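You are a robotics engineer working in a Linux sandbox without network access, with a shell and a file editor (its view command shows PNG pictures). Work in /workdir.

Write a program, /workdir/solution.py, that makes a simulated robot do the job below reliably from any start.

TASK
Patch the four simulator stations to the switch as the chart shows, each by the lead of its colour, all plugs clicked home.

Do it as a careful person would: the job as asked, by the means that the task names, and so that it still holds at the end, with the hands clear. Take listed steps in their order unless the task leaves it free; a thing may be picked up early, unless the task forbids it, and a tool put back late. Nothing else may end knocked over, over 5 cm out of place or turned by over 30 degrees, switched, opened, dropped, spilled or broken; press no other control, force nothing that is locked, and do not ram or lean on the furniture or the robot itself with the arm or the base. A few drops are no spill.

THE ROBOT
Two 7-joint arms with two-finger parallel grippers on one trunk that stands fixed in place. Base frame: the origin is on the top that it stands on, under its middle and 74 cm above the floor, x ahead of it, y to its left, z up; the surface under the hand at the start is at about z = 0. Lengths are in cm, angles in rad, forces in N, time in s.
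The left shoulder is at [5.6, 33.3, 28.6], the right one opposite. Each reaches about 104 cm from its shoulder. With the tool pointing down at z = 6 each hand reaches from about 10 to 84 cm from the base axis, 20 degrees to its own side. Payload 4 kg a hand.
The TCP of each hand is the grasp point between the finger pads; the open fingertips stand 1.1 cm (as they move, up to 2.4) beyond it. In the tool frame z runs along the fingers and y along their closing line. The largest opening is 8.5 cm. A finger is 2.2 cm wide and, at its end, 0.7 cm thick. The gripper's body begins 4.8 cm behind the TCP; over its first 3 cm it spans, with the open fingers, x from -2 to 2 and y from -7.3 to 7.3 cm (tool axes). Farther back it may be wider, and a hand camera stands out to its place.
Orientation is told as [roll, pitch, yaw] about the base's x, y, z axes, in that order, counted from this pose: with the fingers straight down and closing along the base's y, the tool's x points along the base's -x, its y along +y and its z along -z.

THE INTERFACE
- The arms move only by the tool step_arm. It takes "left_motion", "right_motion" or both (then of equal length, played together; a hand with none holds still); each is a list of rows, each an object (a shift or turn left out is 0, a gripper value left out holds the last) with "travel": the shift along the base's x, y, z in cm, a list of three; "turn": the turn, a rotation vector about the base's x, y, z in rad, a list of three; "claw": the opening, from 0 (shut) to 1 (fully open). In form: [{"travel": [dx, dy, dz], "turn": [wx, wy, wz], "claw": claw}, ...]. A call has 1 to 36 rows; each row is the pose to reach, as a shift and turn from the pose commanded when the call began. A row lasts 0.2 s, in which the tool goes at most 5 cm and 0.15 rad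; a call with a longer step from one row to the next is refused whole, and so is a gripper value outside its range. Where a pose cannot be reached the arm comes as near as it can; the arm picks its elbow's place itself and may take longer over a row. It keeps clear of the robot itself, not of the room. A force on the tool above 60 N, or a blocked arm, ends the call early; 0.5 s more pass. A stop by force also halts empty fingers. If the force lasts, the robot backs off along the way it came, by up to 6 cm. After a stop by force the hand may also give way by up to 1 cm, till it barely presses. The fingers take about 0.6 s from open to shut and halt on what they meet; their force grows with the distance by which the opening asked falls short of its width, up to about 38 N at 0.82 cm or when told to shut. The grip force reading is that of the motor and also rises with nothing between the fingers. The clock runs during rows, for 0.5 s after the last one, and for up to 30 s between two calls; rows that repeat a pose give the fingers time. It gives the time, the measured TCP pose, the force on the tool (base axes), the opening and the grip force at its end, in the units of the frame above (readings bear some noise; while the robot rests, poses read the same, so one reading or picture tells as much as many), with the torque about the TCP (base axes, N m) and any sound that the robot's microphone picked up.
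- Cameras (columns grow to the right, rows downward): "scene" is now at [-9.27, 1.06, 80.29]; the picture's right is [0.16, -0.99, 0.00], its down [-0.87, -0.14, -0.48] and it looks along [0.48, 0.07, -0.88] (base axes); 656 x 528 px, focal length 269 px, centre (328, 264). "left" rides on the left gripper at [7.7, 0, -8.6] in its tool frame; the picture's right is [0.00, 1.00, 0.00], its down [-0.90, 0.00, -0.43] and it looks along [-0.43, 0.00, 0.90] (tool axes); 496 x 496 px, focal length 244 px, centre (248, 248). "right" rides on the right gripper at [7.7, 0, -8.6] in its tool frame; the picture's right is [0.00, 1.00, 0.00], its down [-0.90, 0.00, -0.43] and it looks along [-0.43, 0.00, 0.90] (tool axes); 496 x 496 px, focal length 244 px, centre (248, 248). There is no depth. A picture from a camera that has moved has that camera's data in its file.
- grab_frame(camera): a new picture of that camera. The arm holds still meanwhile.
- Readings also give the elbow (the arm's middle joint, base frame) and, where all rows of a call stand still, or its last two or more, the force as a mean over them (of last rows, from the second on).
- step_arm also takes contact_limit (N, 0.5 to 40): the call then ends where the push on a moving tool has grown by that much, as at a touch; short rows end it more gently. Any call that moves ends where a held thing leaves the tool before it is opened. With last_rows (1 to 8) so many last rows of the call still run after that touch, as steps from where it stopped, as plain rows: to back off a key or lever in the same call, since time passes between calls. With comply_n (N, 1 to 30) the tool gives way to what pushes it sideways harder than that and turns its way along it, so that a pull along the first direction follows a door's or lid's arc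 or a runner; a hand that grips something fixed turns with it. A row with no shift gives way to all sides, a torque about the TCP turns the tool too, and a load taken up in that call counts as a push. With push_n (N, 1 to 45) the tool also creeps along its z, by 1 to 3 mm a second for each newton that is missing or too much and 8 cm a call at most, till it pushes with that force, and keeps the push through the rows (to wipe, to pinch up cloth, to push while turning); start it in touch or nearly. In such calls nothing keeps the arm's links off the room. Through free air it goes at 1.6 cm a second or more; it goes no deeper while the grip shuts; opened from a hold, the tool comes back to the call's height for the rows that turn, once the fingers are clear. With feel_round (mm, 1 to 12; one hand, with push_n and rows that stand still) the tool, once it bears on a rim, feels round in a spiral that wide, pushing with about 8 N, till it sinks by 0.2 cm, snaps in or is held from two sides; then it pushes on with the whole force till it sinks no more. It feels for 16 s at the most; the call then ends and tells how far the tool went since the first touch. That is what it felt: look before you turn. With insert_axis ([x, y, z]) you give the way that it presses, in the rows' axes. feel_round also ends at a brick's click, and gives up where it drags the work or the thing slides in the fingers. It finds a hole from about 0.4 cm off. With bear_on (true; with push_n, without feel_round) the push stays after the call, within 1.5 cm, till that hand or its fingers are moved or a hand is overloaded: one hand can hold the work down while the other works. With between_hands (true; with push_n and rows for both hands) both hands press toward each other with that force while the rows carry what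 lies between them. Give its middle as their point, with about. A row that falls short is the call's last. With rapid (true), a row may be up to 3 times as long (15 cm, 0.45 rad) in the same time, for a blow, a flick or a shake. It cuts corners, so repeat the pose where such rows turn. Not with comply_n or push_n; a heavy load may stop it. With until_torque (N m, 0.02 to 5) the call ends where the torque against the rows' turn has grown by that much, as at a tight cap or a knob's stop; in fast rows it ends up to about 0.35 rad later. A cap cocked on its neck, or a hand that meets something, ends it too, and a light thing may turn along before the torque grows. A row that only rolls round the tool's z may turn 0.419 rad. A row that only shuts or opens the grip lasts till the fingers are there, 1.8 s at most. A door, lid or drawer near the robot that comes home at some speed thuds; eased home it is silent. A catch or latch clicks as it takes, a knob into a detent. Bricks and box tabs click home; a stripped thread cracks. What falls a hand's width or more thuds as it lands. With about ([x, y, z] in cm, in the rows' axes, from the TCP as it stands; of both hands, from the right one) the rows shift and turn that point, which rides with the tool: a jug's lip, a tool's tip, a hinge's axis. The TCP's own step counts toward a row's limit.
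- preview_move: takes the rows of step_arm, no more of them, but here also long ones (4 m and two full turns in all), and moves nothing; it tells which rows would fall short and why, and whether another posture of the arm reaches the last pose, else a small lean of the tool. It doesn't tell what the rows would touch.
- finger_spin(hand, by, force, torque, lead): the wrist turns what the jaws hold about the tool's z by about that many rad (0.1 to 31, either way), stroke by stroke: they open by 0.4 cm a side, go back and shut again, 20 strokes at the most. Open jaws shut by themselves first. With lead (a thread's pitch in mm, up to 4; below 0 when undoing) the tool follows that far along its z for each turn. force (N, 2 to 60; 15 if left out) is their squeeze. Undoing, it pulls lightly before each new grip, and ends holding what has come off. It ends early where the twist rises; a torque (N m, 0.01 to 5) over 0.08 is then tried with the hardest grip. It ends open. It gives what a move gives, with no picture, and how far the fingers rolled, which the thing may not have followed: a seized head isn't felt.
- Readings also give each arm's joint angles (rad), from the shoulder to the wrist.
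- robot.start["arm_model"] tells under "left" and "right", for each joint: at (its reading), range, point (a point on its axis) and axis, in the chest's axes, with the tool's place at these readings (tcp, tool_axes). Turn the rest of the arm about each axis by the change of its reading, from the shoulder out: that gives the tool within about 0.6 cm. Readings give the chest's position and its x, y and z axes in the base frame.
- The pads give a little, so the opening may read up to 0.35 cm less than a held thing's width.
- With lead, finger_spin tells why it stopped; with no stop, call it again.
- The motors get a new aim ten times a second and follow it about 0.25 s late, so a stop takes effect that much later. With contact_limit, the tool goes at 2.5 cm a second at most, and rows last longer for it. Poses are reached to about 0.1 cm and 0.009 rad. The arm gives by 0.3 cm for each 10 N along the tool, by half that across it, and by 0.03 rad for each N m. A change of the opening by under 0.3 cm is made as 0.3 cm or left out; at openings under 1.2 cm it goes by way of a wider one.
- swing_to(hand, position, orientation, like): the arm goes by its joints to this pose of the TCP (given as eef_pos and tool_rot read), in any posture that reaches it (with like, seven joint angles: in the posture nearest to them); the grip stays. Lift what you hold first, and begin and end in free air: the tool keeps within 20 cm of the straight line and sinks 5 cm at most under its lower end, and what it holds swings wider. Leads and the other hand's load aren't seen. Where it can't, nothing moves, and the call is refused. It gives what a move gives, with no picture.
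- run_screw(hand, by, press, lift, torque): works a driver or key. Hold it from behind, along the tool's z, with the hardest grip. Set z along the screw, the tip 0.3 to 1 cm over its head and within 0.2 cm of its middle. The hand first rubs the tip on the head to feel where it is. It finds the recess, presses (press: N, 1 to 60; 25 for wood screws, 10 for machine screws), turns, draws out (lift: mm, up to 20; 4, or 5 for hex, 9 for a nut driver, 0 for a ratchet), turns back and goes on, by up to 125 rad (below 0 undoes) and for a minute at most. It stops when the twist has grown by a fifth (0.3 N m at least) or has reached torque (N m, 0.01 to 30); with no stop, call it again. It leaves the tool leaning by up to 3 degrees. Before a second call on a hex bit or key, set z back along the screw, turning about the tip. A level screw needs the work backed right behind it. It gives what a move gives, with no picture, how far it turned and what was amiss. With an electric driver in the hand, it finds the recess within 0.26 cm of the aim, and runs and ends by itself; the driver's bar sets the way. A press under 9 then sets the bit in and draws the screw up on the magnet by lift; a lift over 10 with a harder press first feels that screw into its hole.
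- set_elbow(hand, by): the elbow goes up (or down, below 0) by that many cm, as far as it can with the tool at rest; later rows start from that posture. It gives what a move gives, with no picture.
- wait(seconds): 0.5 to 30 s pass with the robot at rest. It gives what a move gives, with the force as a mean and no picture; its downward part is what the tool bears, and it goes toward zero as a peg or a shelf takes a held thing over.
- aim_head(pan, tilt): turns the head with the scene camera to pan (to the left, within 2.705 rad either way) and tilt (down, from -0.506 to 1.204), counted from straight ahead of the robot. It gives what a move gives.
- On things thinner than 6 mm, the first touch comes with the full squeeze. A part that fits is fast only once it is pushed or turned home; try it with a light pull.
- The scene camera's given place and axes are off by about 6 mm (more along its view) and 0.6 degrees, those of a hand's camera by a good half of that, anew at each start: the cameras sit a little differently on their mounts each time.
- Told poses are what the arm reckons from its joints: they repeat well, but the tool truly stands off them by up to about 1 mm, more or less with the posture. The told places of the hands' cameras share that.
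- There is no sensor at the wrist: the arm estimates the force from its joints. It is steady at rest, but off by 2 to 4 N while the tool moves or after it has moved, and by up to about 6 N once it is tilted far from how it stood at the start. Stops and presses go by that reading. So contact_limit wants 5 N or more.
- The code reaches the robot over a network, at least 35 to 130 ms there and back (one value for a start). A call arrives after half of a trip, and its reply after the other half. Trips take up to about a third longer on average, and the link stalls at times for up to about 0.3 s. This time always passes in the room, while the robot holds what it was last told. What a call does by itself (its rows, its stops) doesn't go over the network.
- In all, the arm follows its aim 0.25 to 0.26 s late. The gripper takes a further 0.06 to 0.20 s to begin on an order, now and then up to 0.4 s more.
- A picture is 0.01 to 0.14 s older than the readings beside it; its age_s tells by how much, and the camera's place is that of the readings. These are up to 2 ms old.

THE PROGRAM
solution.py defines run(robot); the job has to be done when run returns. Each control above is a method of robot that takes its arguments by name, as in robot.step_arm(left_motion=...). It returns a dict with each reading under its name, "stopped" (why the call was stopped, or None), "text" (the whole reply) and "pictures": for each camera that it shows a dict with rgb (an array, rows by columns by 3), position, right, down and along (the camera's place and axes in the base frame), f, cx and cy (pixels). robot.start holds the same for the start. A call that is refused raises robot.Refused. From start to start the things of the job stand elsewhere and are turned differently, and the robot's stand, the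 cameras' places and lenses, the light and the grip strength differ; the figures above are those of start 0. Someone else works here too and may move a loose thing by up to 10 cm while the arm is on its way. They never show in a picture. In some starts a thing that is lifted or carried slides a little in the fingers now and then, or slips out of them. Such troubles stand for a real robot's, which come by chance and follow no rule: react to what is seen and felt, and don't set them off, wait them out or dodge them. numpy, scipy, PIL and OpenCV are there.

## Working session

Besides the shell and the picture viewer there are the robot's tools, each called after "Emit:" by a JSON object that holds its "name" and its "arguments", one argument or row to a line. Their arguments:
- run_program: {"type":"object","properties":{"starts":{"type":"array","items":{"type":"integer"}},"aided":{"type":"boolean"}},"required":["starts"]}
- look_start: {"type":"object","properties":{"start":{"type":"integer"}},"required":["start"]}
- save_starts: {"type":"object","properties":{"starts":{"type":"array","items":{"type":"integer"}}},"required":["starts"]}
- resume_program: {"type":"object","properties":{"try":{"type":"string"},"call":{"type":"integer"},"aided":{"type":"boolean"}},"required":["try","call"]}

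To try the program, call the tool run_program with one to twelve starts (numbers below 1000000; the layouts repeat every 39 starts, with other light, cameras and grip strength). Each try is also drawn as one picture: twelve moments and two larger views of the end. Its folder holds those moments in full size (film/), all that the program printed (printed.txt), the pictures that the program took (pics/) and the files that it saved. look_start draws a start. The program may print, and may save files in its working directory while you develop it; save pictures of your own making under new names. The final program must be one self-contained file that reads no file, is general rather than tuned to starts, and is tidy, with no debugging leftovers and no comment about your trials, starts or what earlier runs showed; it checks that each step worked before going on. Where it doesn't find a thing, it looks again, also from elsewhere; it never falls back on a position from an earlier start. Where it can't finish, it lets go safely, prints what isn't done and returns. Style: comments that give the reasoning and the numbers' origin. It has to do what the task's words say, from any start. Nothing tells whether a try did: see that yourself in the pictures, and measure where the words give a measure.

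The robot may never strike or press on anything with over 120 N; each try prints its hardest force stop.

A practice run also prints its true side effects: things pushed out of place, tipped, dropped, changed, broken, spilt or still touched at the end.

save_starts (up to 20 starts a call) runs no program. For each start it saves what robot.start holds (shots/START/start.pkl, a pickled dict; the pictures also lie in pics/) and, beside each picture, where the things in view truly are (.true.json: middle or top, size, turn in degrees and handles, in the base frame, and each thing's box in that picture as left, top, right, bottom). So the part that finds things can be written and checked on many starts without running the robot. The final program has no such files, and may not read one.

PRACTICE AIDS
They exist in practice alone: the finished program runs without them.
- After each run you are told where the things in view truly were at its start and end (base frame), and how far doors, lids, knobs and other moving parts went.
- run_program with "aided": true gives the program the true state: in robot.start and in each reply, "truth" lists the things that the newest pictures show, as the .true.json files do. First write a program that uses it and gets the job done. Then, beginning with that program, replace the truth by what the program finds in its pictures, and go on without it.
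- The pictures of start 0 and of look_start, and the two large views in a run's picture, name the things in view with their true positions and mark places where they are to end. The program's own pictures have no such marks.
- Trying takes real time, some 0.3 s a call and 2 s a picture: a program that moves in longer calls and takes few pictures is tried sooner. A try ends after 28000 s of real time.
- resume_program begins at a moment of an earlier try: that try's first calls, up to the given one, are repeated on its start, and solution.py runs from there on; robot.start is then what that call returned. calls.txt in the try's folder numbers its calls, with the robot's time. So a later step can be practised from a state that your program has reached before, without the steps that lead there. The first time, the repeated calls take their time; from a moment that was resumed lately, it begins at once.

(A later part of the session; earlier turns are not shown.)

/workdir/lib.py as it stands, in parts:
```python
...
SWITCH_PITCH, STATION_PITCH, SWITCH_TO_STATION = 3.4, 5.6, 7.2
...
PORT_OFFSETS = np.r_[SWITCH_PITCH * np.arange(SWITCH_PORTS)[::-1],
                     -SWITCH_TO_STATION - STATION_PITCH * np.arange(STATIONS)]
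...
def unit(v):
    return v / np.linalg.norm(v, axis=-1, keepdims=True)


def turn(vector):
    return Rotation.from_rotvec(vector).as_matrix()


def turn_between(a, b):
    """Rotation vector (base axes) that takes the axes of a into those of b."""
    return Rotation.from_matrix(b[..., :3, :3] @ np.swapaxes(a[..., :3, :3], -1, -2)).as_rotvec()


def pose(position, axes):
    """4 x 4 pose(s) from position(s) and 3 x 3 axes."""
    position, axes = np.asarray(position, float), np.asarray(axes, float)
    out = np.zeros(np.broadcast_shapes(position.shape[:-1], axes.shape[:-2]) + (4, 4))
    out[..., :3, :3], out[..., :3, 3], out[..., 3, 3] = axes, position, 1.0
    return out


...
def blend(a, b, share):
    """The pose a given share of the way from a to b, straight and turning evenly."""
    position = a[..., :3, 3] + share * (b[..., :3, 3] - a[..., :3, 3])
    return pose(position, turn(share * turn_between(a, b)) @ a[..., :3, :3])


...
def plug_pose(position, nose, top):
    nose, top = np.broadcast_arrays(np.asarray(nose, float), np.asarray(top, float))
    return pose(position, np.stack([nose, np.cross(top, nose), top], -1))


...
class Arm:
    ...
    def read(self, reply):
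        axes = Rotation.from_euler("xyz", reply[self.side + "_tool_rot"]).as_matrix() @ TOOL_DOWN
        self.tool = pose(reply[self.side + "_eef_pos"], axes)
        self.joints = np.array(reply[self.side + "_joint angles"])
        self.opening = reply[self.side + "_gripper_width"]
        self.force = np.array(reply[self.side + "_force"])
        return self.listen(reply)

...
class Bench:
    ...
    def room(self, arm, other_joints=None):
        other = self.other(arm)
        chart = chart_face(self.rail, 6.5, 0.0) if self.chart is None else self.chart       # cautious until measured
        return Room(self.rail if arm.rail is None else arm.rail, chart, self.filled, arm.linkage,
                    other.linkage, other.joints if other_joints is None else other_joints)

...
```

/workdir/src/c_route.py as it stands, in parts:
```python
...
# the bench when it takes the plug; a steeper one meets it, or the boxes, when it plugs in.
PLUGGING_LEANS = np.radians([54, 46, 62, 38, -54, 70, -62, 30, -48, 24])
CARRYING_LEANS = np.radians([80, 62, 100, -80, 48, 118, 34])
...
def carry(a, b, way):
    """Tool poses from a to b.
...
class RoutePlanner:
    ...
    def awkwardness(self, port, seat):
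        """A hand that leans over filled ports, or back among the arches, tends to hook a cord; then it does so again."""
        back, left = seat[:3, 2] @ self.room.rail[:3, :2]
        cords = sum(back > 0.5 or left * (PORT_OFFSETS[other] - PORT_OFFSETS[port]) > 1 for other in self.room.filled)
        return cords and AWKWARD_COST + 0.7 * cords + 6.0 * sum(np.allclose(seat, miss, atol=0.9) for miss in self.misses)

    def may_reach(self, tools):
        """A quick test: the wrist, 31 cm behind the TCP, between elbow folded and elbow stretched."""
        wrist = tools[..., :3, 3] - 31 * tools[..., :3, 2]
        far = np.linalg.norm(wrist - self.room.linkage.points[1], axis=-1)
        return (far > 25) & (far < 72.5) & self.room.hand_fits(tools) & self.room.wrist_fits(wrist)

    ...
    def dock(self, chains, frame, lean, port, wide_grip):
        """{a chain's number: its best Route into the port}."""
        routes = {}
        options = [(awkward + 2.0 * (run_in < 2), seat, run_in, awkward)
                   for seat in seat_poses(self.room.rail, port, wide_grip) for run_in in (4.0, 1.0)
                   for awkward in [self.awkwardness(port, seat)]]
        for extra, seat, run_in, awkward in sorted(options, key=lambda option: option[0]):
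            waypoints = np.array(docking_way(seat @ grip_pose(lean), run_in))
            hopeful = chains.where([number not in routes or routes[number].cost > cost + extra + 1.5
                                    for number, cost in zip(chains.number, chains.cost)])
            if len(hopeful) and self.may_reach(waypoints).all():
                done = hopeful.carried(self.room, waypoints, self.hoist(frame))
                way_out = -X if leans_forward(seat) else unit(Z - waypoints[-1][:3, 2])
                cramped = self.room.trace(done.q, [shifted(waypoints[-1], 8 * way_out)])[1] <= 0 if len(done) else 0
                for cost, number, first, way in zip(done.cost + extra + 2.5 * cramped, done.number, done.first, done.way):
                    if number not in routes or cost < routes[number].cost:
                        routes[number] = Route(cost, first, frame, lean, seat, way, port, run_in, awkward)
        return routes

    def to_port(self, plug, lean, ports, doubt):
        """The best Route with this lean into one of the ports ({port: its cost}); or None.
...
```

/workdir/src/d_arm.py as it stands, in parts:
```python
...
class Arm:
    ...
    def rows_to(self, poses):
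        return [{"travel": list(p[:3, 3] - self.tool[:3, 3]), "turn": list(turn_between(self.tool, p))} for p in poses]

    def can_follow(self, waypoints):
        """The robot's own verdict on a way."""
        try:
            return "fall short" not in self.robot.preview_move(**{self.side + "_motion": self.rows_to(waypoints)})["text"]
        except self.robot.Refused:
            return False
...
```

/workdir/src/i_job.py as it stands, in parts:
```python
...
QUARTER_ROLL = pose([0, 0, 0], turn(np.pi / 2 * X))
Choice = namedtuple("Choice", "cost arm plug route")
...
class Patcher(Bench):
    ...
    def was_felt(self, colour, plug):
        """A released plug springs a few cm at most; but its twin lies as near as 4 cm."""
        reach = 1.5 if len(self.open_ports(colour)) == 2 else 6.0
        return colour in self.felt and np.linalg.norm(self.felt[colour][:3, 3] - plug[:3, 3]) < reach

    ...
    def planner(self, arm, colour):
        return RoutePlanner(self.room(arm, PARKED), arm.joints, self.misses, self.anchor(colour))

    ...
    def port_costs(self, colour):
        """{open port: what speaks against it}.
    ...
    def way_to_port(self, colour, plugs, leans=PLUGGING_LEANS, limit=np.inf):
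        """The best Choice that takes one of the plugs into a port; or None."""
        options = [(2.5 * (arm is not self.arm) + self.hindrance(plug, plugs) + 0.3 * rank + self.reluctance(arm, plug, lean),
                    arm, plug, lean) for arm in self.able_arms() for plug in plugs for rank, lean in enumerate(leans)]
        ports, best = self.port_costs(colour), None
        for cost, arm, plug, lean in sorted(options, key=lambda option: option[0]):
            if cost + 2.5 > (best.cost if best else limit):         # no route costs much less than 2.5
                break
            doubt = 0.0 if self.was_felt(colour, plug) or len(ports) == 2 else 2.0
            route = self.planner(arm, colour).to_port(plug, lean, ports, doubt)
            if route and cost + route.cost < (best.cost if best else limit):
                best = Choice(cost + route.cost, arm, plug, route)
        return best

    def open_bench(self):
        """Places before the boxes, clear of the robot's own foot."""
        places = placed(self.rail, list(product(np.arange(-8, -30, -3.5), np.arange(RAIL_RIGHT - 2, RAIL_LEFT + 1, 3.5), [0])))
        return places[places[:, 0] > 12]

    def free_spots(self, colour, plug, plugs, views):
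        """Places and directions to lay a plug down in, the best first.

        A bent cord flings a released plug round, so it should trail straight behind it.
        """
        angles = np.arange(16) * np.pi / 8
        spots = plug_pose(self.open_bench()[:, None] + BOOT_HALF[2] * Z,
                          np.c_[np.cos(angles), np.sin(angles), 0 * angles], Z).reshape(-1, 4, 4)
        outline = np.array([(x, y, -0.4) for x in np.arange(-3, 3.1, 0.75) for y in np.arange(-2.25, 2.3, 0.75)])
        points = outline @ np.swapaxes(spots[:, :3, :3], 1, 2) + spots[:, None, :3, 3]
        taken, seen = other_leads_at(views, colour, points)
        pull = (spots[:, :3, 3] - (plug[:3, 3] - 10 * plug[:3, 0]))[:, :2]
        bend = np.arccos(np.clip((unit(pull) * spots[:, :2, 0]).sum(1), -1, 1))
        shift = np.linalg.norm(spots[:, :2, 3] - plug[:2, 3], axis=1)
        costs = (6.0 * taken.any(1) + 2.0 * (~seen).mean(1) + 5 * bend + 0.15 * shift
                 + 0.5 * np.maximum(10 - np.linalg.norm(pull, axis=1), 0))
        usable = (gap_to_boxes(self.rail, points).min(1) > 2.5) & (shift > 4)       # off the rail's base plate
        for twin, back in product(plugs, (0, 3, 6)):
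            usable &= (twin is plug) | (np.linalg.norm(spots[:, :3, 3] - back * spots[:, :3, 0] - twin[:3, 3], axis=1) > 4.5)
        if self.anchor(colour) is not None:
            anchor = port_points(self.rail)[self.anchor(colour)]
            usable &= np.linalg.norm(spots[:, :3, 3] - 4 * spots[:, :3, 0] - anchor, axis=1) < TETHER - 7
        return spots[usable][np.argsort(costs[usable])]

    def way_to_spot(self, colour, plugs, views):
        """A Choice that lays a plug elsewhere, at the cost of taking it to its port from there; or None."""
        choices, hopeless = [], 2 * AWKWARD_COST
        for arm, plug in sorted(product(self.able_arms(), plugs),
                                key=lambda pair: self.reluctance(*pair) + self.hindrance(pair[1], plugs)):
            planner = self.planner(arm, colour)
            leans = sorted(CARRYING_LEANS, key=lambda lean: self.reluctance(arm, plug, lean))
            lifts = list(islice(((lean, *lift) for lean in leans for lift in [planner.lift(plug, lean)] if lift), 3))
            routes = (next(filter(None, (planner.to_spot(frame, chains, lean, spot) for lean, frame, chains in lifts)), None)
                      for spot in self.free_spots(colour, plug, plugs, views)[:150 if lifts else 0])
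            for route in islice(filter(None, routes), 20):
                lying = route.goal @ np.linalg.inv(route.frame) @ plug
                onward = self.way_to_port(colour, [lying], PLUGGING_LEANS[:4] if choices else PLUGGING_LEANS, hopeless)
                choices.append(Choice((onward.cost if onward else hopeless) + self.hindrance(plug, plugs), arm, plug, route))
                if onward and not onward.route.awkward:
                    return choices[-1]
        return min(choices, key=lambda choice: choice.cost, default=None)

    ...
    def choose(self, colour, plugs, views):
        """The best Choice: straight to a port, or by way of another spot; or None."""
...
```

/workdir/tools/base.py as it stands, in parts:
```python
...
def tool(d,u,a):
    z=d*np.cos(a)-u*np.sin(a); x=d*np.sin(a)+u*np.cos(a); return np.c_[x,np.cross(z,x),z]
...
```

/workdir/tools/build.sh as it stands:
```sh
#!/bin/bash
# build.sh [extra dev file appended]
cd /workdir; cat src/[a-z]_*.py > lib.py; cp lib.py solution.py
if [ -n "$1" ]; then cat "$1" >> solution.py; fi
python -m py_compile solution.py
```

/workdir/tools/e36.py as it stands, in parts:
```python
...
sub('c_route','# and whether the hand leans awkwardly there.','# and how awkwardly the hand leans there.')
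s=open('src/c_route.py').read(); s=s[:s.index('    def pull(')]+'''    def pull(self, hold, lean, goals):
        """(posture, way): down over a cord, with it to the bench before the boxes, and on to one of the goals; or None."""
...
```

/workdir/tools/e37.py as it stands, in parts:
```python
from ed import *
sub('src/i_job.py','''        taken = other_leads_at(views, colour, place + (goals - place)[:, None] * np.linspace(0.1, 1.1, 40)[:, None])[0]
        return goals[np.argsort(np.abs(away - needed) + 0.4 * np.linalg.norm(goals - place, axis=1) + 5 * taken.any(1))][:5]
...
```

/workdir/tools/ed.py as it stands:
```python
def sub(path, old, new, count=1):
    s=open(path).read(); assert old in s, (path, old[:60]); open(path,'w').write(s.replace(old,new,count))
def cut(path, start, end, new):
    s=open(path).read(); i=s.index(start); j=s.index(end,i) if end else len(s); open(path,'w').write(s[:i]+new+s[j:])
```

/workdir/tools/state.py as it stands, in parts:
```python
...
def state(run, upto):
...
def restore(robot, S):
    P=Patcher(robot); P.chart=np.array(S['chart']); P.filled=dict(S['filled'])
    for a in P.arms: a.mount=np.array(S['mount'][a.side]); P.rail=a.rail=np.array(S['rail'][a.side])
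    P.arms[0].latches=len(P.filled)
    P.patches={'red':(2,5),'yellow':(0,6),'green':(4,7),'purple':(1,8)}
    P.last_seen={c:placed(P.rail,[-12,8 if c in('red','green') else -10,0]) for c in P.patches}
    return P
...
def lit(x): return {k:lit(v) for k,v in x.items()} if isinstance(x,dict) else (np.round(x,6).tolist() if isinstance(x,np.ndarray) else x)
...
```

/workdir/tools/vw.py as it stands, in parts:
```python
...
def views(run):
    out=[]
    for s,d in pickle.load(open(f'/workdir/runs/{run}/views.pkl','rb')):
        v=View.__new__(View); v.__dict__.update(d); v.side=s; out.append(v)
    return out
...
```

View /workdir/v/a.png

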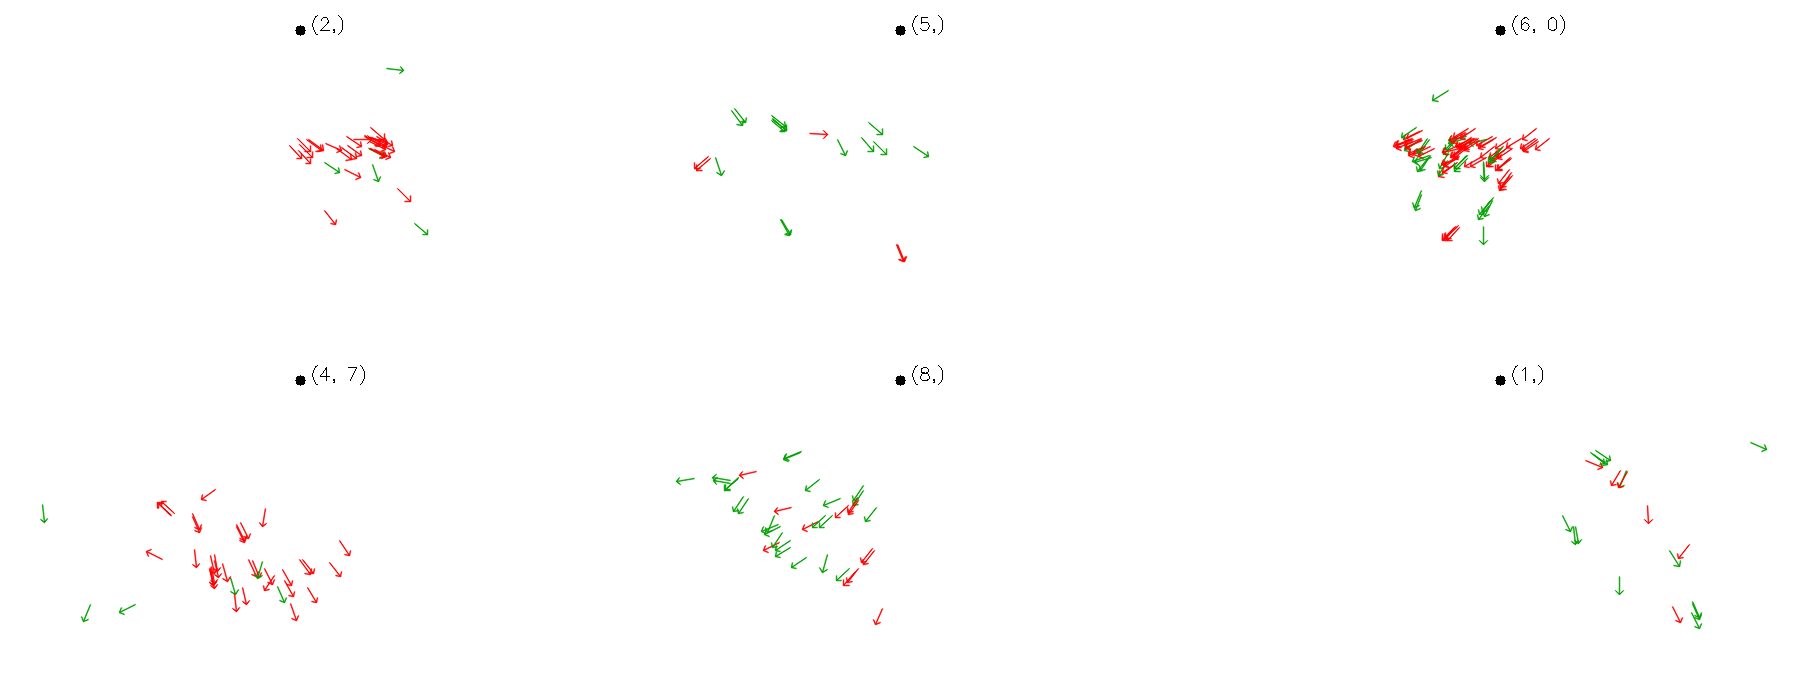

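```bash
cd /workdir && cat > tools/e38.py <<'E'
from ed import *
sub('src/d_arm.py','''        return [{"travel": list(p[:3, 3] - self.tool[:3, 3]), "turn": list(turn_between(self.tool, p))} for p in poses]

    def can_follow(self, waypoints):
        """The robot's own verdict on a way."""
        try:
            return "fall short" not in self.robot.preview_move(**{self.side + "_motion": self.rows_to(waypoints)})["text"]
''','''        """Rows count from the present pose; past half a turn, they go on the same way round."""
        rows, turned = [], np.zeros(3)
        for goal in poses:
            short = turn_between(self.tool, goal)
            turned = min(short, short - 2 * np.pi * unit(short + 1e-9), key=lambda each: np.linalg.norm(each - turned))
            rows.append({"travel": list(goal[:3, 3] - self.tool[:3, 3]), "turn": list(turned)})
        return rows

    def can_follow(self, waypoints):
        """The robot's own verdict on a way."""
        poses = [blend(a, b, share) for a, b in zip([self.tool, *waypoints], waypoints) for share in (0.5, 1.0)]
        try:
            return "fall short" not in self.robot.preview_move(**{self.side + "_motion": self.rows_to(poses)})["text"]
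''')
sub('src/c_route.py','''    def may_reach(self''','''    def meets_neighbour(self, port, seat, lean):
        """Fingers that lean by over 30 degrees along the row come down on a plug in the switch's next port."""
        toward = seat[:3, 2] @ self.room.rail[:3, 1]
        return abs(lean) > 0.55 and any(1 < toward * (PORT_OFFSETS[other] - PORT_OFFSETS[port]) < 1.2 * SWITCH_PITCH
                                        for other in self.room.filled)

    def may_reach(self''')
sub('src/c_route.py','''                   for awkward in [self.awkwardness(port, seat)]]''','''                   for awkward in [self.awkwardness(port, seat)] if not self.meets_neighbour(port, seat, lean)]''')
sub('src/i_job.py','''        costs = (6.0 * taken.any(1) + 2.0 * (~seen).mean(1) + 5 * bend + 0.15 * shift
''','''        tried = sum(np.linalg.norm(spots[:, :3, 3] - attempt.place, axis=1) < 6 for attempt in self.attempts)
        costs = (6.0 * taken.any(1) + 2.0 * (~seen).mean(1) + 5 * bend + 0.15 * shift + 0.5 * tried
''')
E
PYTHONPATH=tools python tools/e38.py && tools/build.sh && cd tools && cat > t_narrow.py <<'E'
from state import *
import time, lib
class R: pass
run='035_start33'
st,V,S=state(run,9999); r=R(); r.start=st; P=restore(r,lit(S)); V=views(run)
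P.filled={2:'red',5:'red',6:'yellow',0:'yellow',4:'green',7:'green'}
for x,y,h in ((14.4,3.9,117),(17.3,6.4,114),(18,0,180),(20,7,-92)):
    plug=plug_pose([x,y,0.7],[np.cos(np.radians(h)),np.sin(np.radians(h)),0],Z)@QUARTER_ROLL
    P.felt['purple']=plug; t=time.time()
    for f in ({},{8:'purple'}):
        P.filled.pop(8,None); P.filled.update(f)
        C=P.choose('purple',[plug],V[150:153]); r=C.route
        print(f,round(time.time()-t,1),round(C.cost,1),C.arm.side,r.port,np.degrees(r.lean).round(),r.goal[:3,3],r.goal[:3,0],r.goal[:3,2],r.way,r.awkward)
a=P.arm; w=carry(a.tool,pose(a.tool[:3,3],turn(-1.8*Z)@turn(0.9*X)@a.tool[:3,:3]),np.array([4.4,0.7,0]))
print([np.round(r['turn'],1).tolist() for r in a.rows_to(w)])
E
python t_narrow.py
```

```text
{} 38.4 24.7 left 1 30.0 [36.66 21.35  7.44] [ 0.  0. -1.] [0. 1. 0.] [-0.47 -0.7   0.  ] 12.7
{8: 'purple'} 41.2 24.7 left 1 30.0 [36.66 21.35  7.44] [ 0.  0. -1.] [0. 1. 0.] [-0.47 -0.7   0.  ] 12.7
{} 46.6 23.8 left 1 30.0 [36.66 21.35  7.44] [ 0.  0. -1.] [0. 1. 0.] [-0.42  0.    0.  ] 12.7
{8: 'purple'} 52.4 8.7 right None 80.0 [14.64 -0.04  0.65] [-0.92  0.38  0.  ] [0. 0. 1.] [0.76 0.   0.  ] 0.0
{} 50.2 20.3 right None 80.0 [14.64 -3.54  0.65] [-0.92 -0.38  0.  ] [0. 0. 1.] [0.39 0.   0.  ] 0.0
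{8: 'purple'} 53.3 8.9 right None 80.0 [14.65  6.96  0.65] [-0.92  0.38  0.  ] [0. 0. 1.] [-0.39  0.    0.  ] 0.0
{} 31.0 24.0 right None 80.0 [14.65  3.46  0.65] [-0.38 -0.92  0.  ] [0. 0. 1.] [-0.36  0.    0.  ] 0.0
{8: 'purple'} 33.2 12.8 right None 80.0 [14.65  3.46  0.65] [-0.38 -0.92  0.  ] [0. 0. 1.] [-0.36  0.    0.  ] 0.0
[[-0.0, -0.0, 0.0], [0.3, 0.1, 0.4], [0.5, 0.3, 1.0], [0.5, 0.7, 1.8], [0.0, 1.2, 2.8], [-1.4, 1.8, 3.7]]
```

```bash
cd /workdir/tools && nproc && cat > t_prof.py <<'E'
exec(open('t_narrow.py').read().split('for x,y,h')[0])
import cProfile,pstats
plug=plug_pose([18,0,0.7],[-1,0,0],Z)@QUARTER_ROLL; P.felt['purple']=plug; P.filled[8]='purple'
cProfile.run("C=P.choose('purple',[plug],V[150:153])",'/tmp/p.out'); pstats.Stats('/tmp/p.out').sort_stats('cumtime').print_stats(22)
E
python t_prof.py | cut -c1-130 | tail -26
```

```text
2

   ncalls  tottime  percall  cumtime  percall filename:lineno(function)
        1    0.000    0.000    3.364    3.364 {built-in method builtins.exec}
        1    0.000    0.000    3.364    3.364 <string>:1(<module>)
        1    0.000    0.000    3.364    3.364 /workdir/lib.py:1895(choose)
        4    0.001    0.000    2.994    0.748 /workdir/lib.py:1626(way_to_port)
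       56    0.001    0.000    2.971    0.053 /workdir/lib.py:565(to_port)
        1    0.000    0.000    2.813    2.813 /workdir/lib.py:1670(way_to_spot)
       59    0.004    0.000    2.039    0.035 /workdir/lib.py:532(lift)
       70    0.038    0.001    1.761    0.025 /workdir/lib.py:270(trace)
     2662    0.140    0.000    1.736    0.001 /workdir/lib.py:175(step)
       62    0.001    0.000    1.717    0.028 /workdir/lib.py:476(follow)
       51    0.004    0.000    1.284    0.025 /workdir/lib.py:293(postures)
       51    0.034    0.001    1.098    0.022 /workdir/lib.py:183(solve)
       11    0.002    0.000    1.081    0.098 /workdir/lib.py:483(carried)
       56    0.003    0.000    1.029    0.018 /workdir/lib.py:546(dock)
     3406    0.770    0.000    1.027    0.000 /workdir/lib.py:162(forward)
      617    0.024    0.000    0.959    0.002 /workdir/lib.py:259(slack)
      821    0.047    0.000    0.636    0.001 /workdir/lib.py:236(gaps)
     2259    0.358    0.000    0.545    0.000 /workdir/lib.py:206(gap_to_balls)
     3431    0.216    0.000    0.510    0.000 /workdir/lib.py:65(turn_between)
    47975    0.345    0.000    0.345    0.000 {method 'reduce' of 'numpy.ufunc' objects}
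      674    0.045    0.000    0.236    0.000 /workdir/lib.py:196(balls)
```

```bash
cd /workdir && cat > tools/e39.py <<'E'
from ed import *
cut('src/i_job.py','''        ports, best = self.port_costs(colour), None''','''    def open_bench''','''        ports, best = self.port_costs(colour), None
        for cost, arm, plug, lean in sorted(options, key=lambda option: option[0]):
            # No route costs much less than 2.5.
            hopeful = {port: extra for port, extra in ports.items() if cost + extra + 2.5 < limit}
            doubt = 0.0 if self.was_felt(colour, plug) or len(ports) == 2 else 2.0
            route = hopeful and self.planner(arm, colour).to_port(plug, lean, hopeful, doubt)
            if route and cost + route.cost < limit:
                best, limit = Choice(cost + route.cost, arm, plug, route), cost + route.cost
        return best

''')
sub('src/i_job.py','''                onward = self.way_to_port(colour, [lying], PLUGGING_LEANS[:4] if choices else PLUGGING_LEANS, hopeless)
''','''                onward = self.way_to_port(colour, [lying], PLUGGING_LEANS[[0, 1, 2, 3, 7]] if choices else PLUGGING_LEANS, hopeless)
''')
sub('src/i_job.py','PLUGGING_LEANS[[0, 1, 2, 3, 7]] if choices','PLUGGING_LEANS[:5] if choices')
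sub('src/c_route.py','np.radians([54, 46, 62, 38, -54, 70, -62, 30, -48, 24])','np.radians([54, 46, 62, 38, 30, 70, -62, -54, -48, 24])')
E
PYTHONPATH=tools python tools/e39.py && tools/build.sh && cd tools && python t_narrow.py | cut -c1-120
```

```text
{} 25.9 23.8 left 1 30.0 [36.66 21.35  7.44] [ 0.  0. -1.] [0. 1. 0.] [-0.47 -0.7   0.  ] 12.7
{8: 'purple'} 28.9 23.8 left 1 30.0 [36.66 21.35  7.44] [ 0.  0. -1.] [0. 1. 0.] [-0.47 -0.7   0.  ] 12.7
{} 26.9 22.9 left 1 30.0 [36.66 21.35  7.44] [ 0.  0. -1.] [0. 1. 0.] [-0.42  0.    0.  ] 12.7
{8: 'purple'} 36.7 8.2 right None 80.0 [14.64 -0.04  0.65] [-0.92  0.38  0.  ] [0. 0. 1.] [0.76 0.   0.  ] 0.0
{} 31.3 19.0 right None 80.0 [ 14.63 -14.04   0.65] [-0.71 -0.71  0.  ] [0. 0. 1.] [0.79 0.   0.  ] 0.0
{8: 'purple'} 35.2 8.2 right None 80.0 [14.65  6.96  0.65] [-0.92  0.38  0.  ] [0. 0. 1.] [-0.39  0.    0.  ] 0.0
{} 18.1 19.4 left None 80.0 [21.64 -7.04  0.65] [-0. -1.  0.] [0. 0. 1.] [0.02 0.   0.  ] 0.0
{8: 'purple'} 20.0 12.8 right None 80.0 [14.65  3.46  0.65] [-0.38 -0.92  0.  ] [0. 0. 1.] [-0.36  0.    0.  ] 0.0
[[-0.0, -0.0, 0.0], [0.3, 0.1, 0.4], [0.5, 0.3, 1.0], [0.5, 0.7, 1.8], [0.0, 1.2, 2.8], [-1.4, 1.8, 3.7]]
```

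```bash
cd /workdir && sed -i 's/np.radians(\[54, 46, 62, 38, 30, 70, -62, -54, -48, 24\])/np.radians([54, 46, 62, 38, 70, -62, 30, -54, -48, 24])/' src/c_route.py && sed -i 's/PLUGGING_LEANS\[:5\] if choices/PLUGGING_LEANS[:7] if choices/' src/i_job.py && tools/build.sh tools/dev_log.py && mkdir -p old/src_037 && cp src/* old/src_037/ && grep -n "CAP =" solution.py
```

```text
2038:_run = run; CAP = 2300
```

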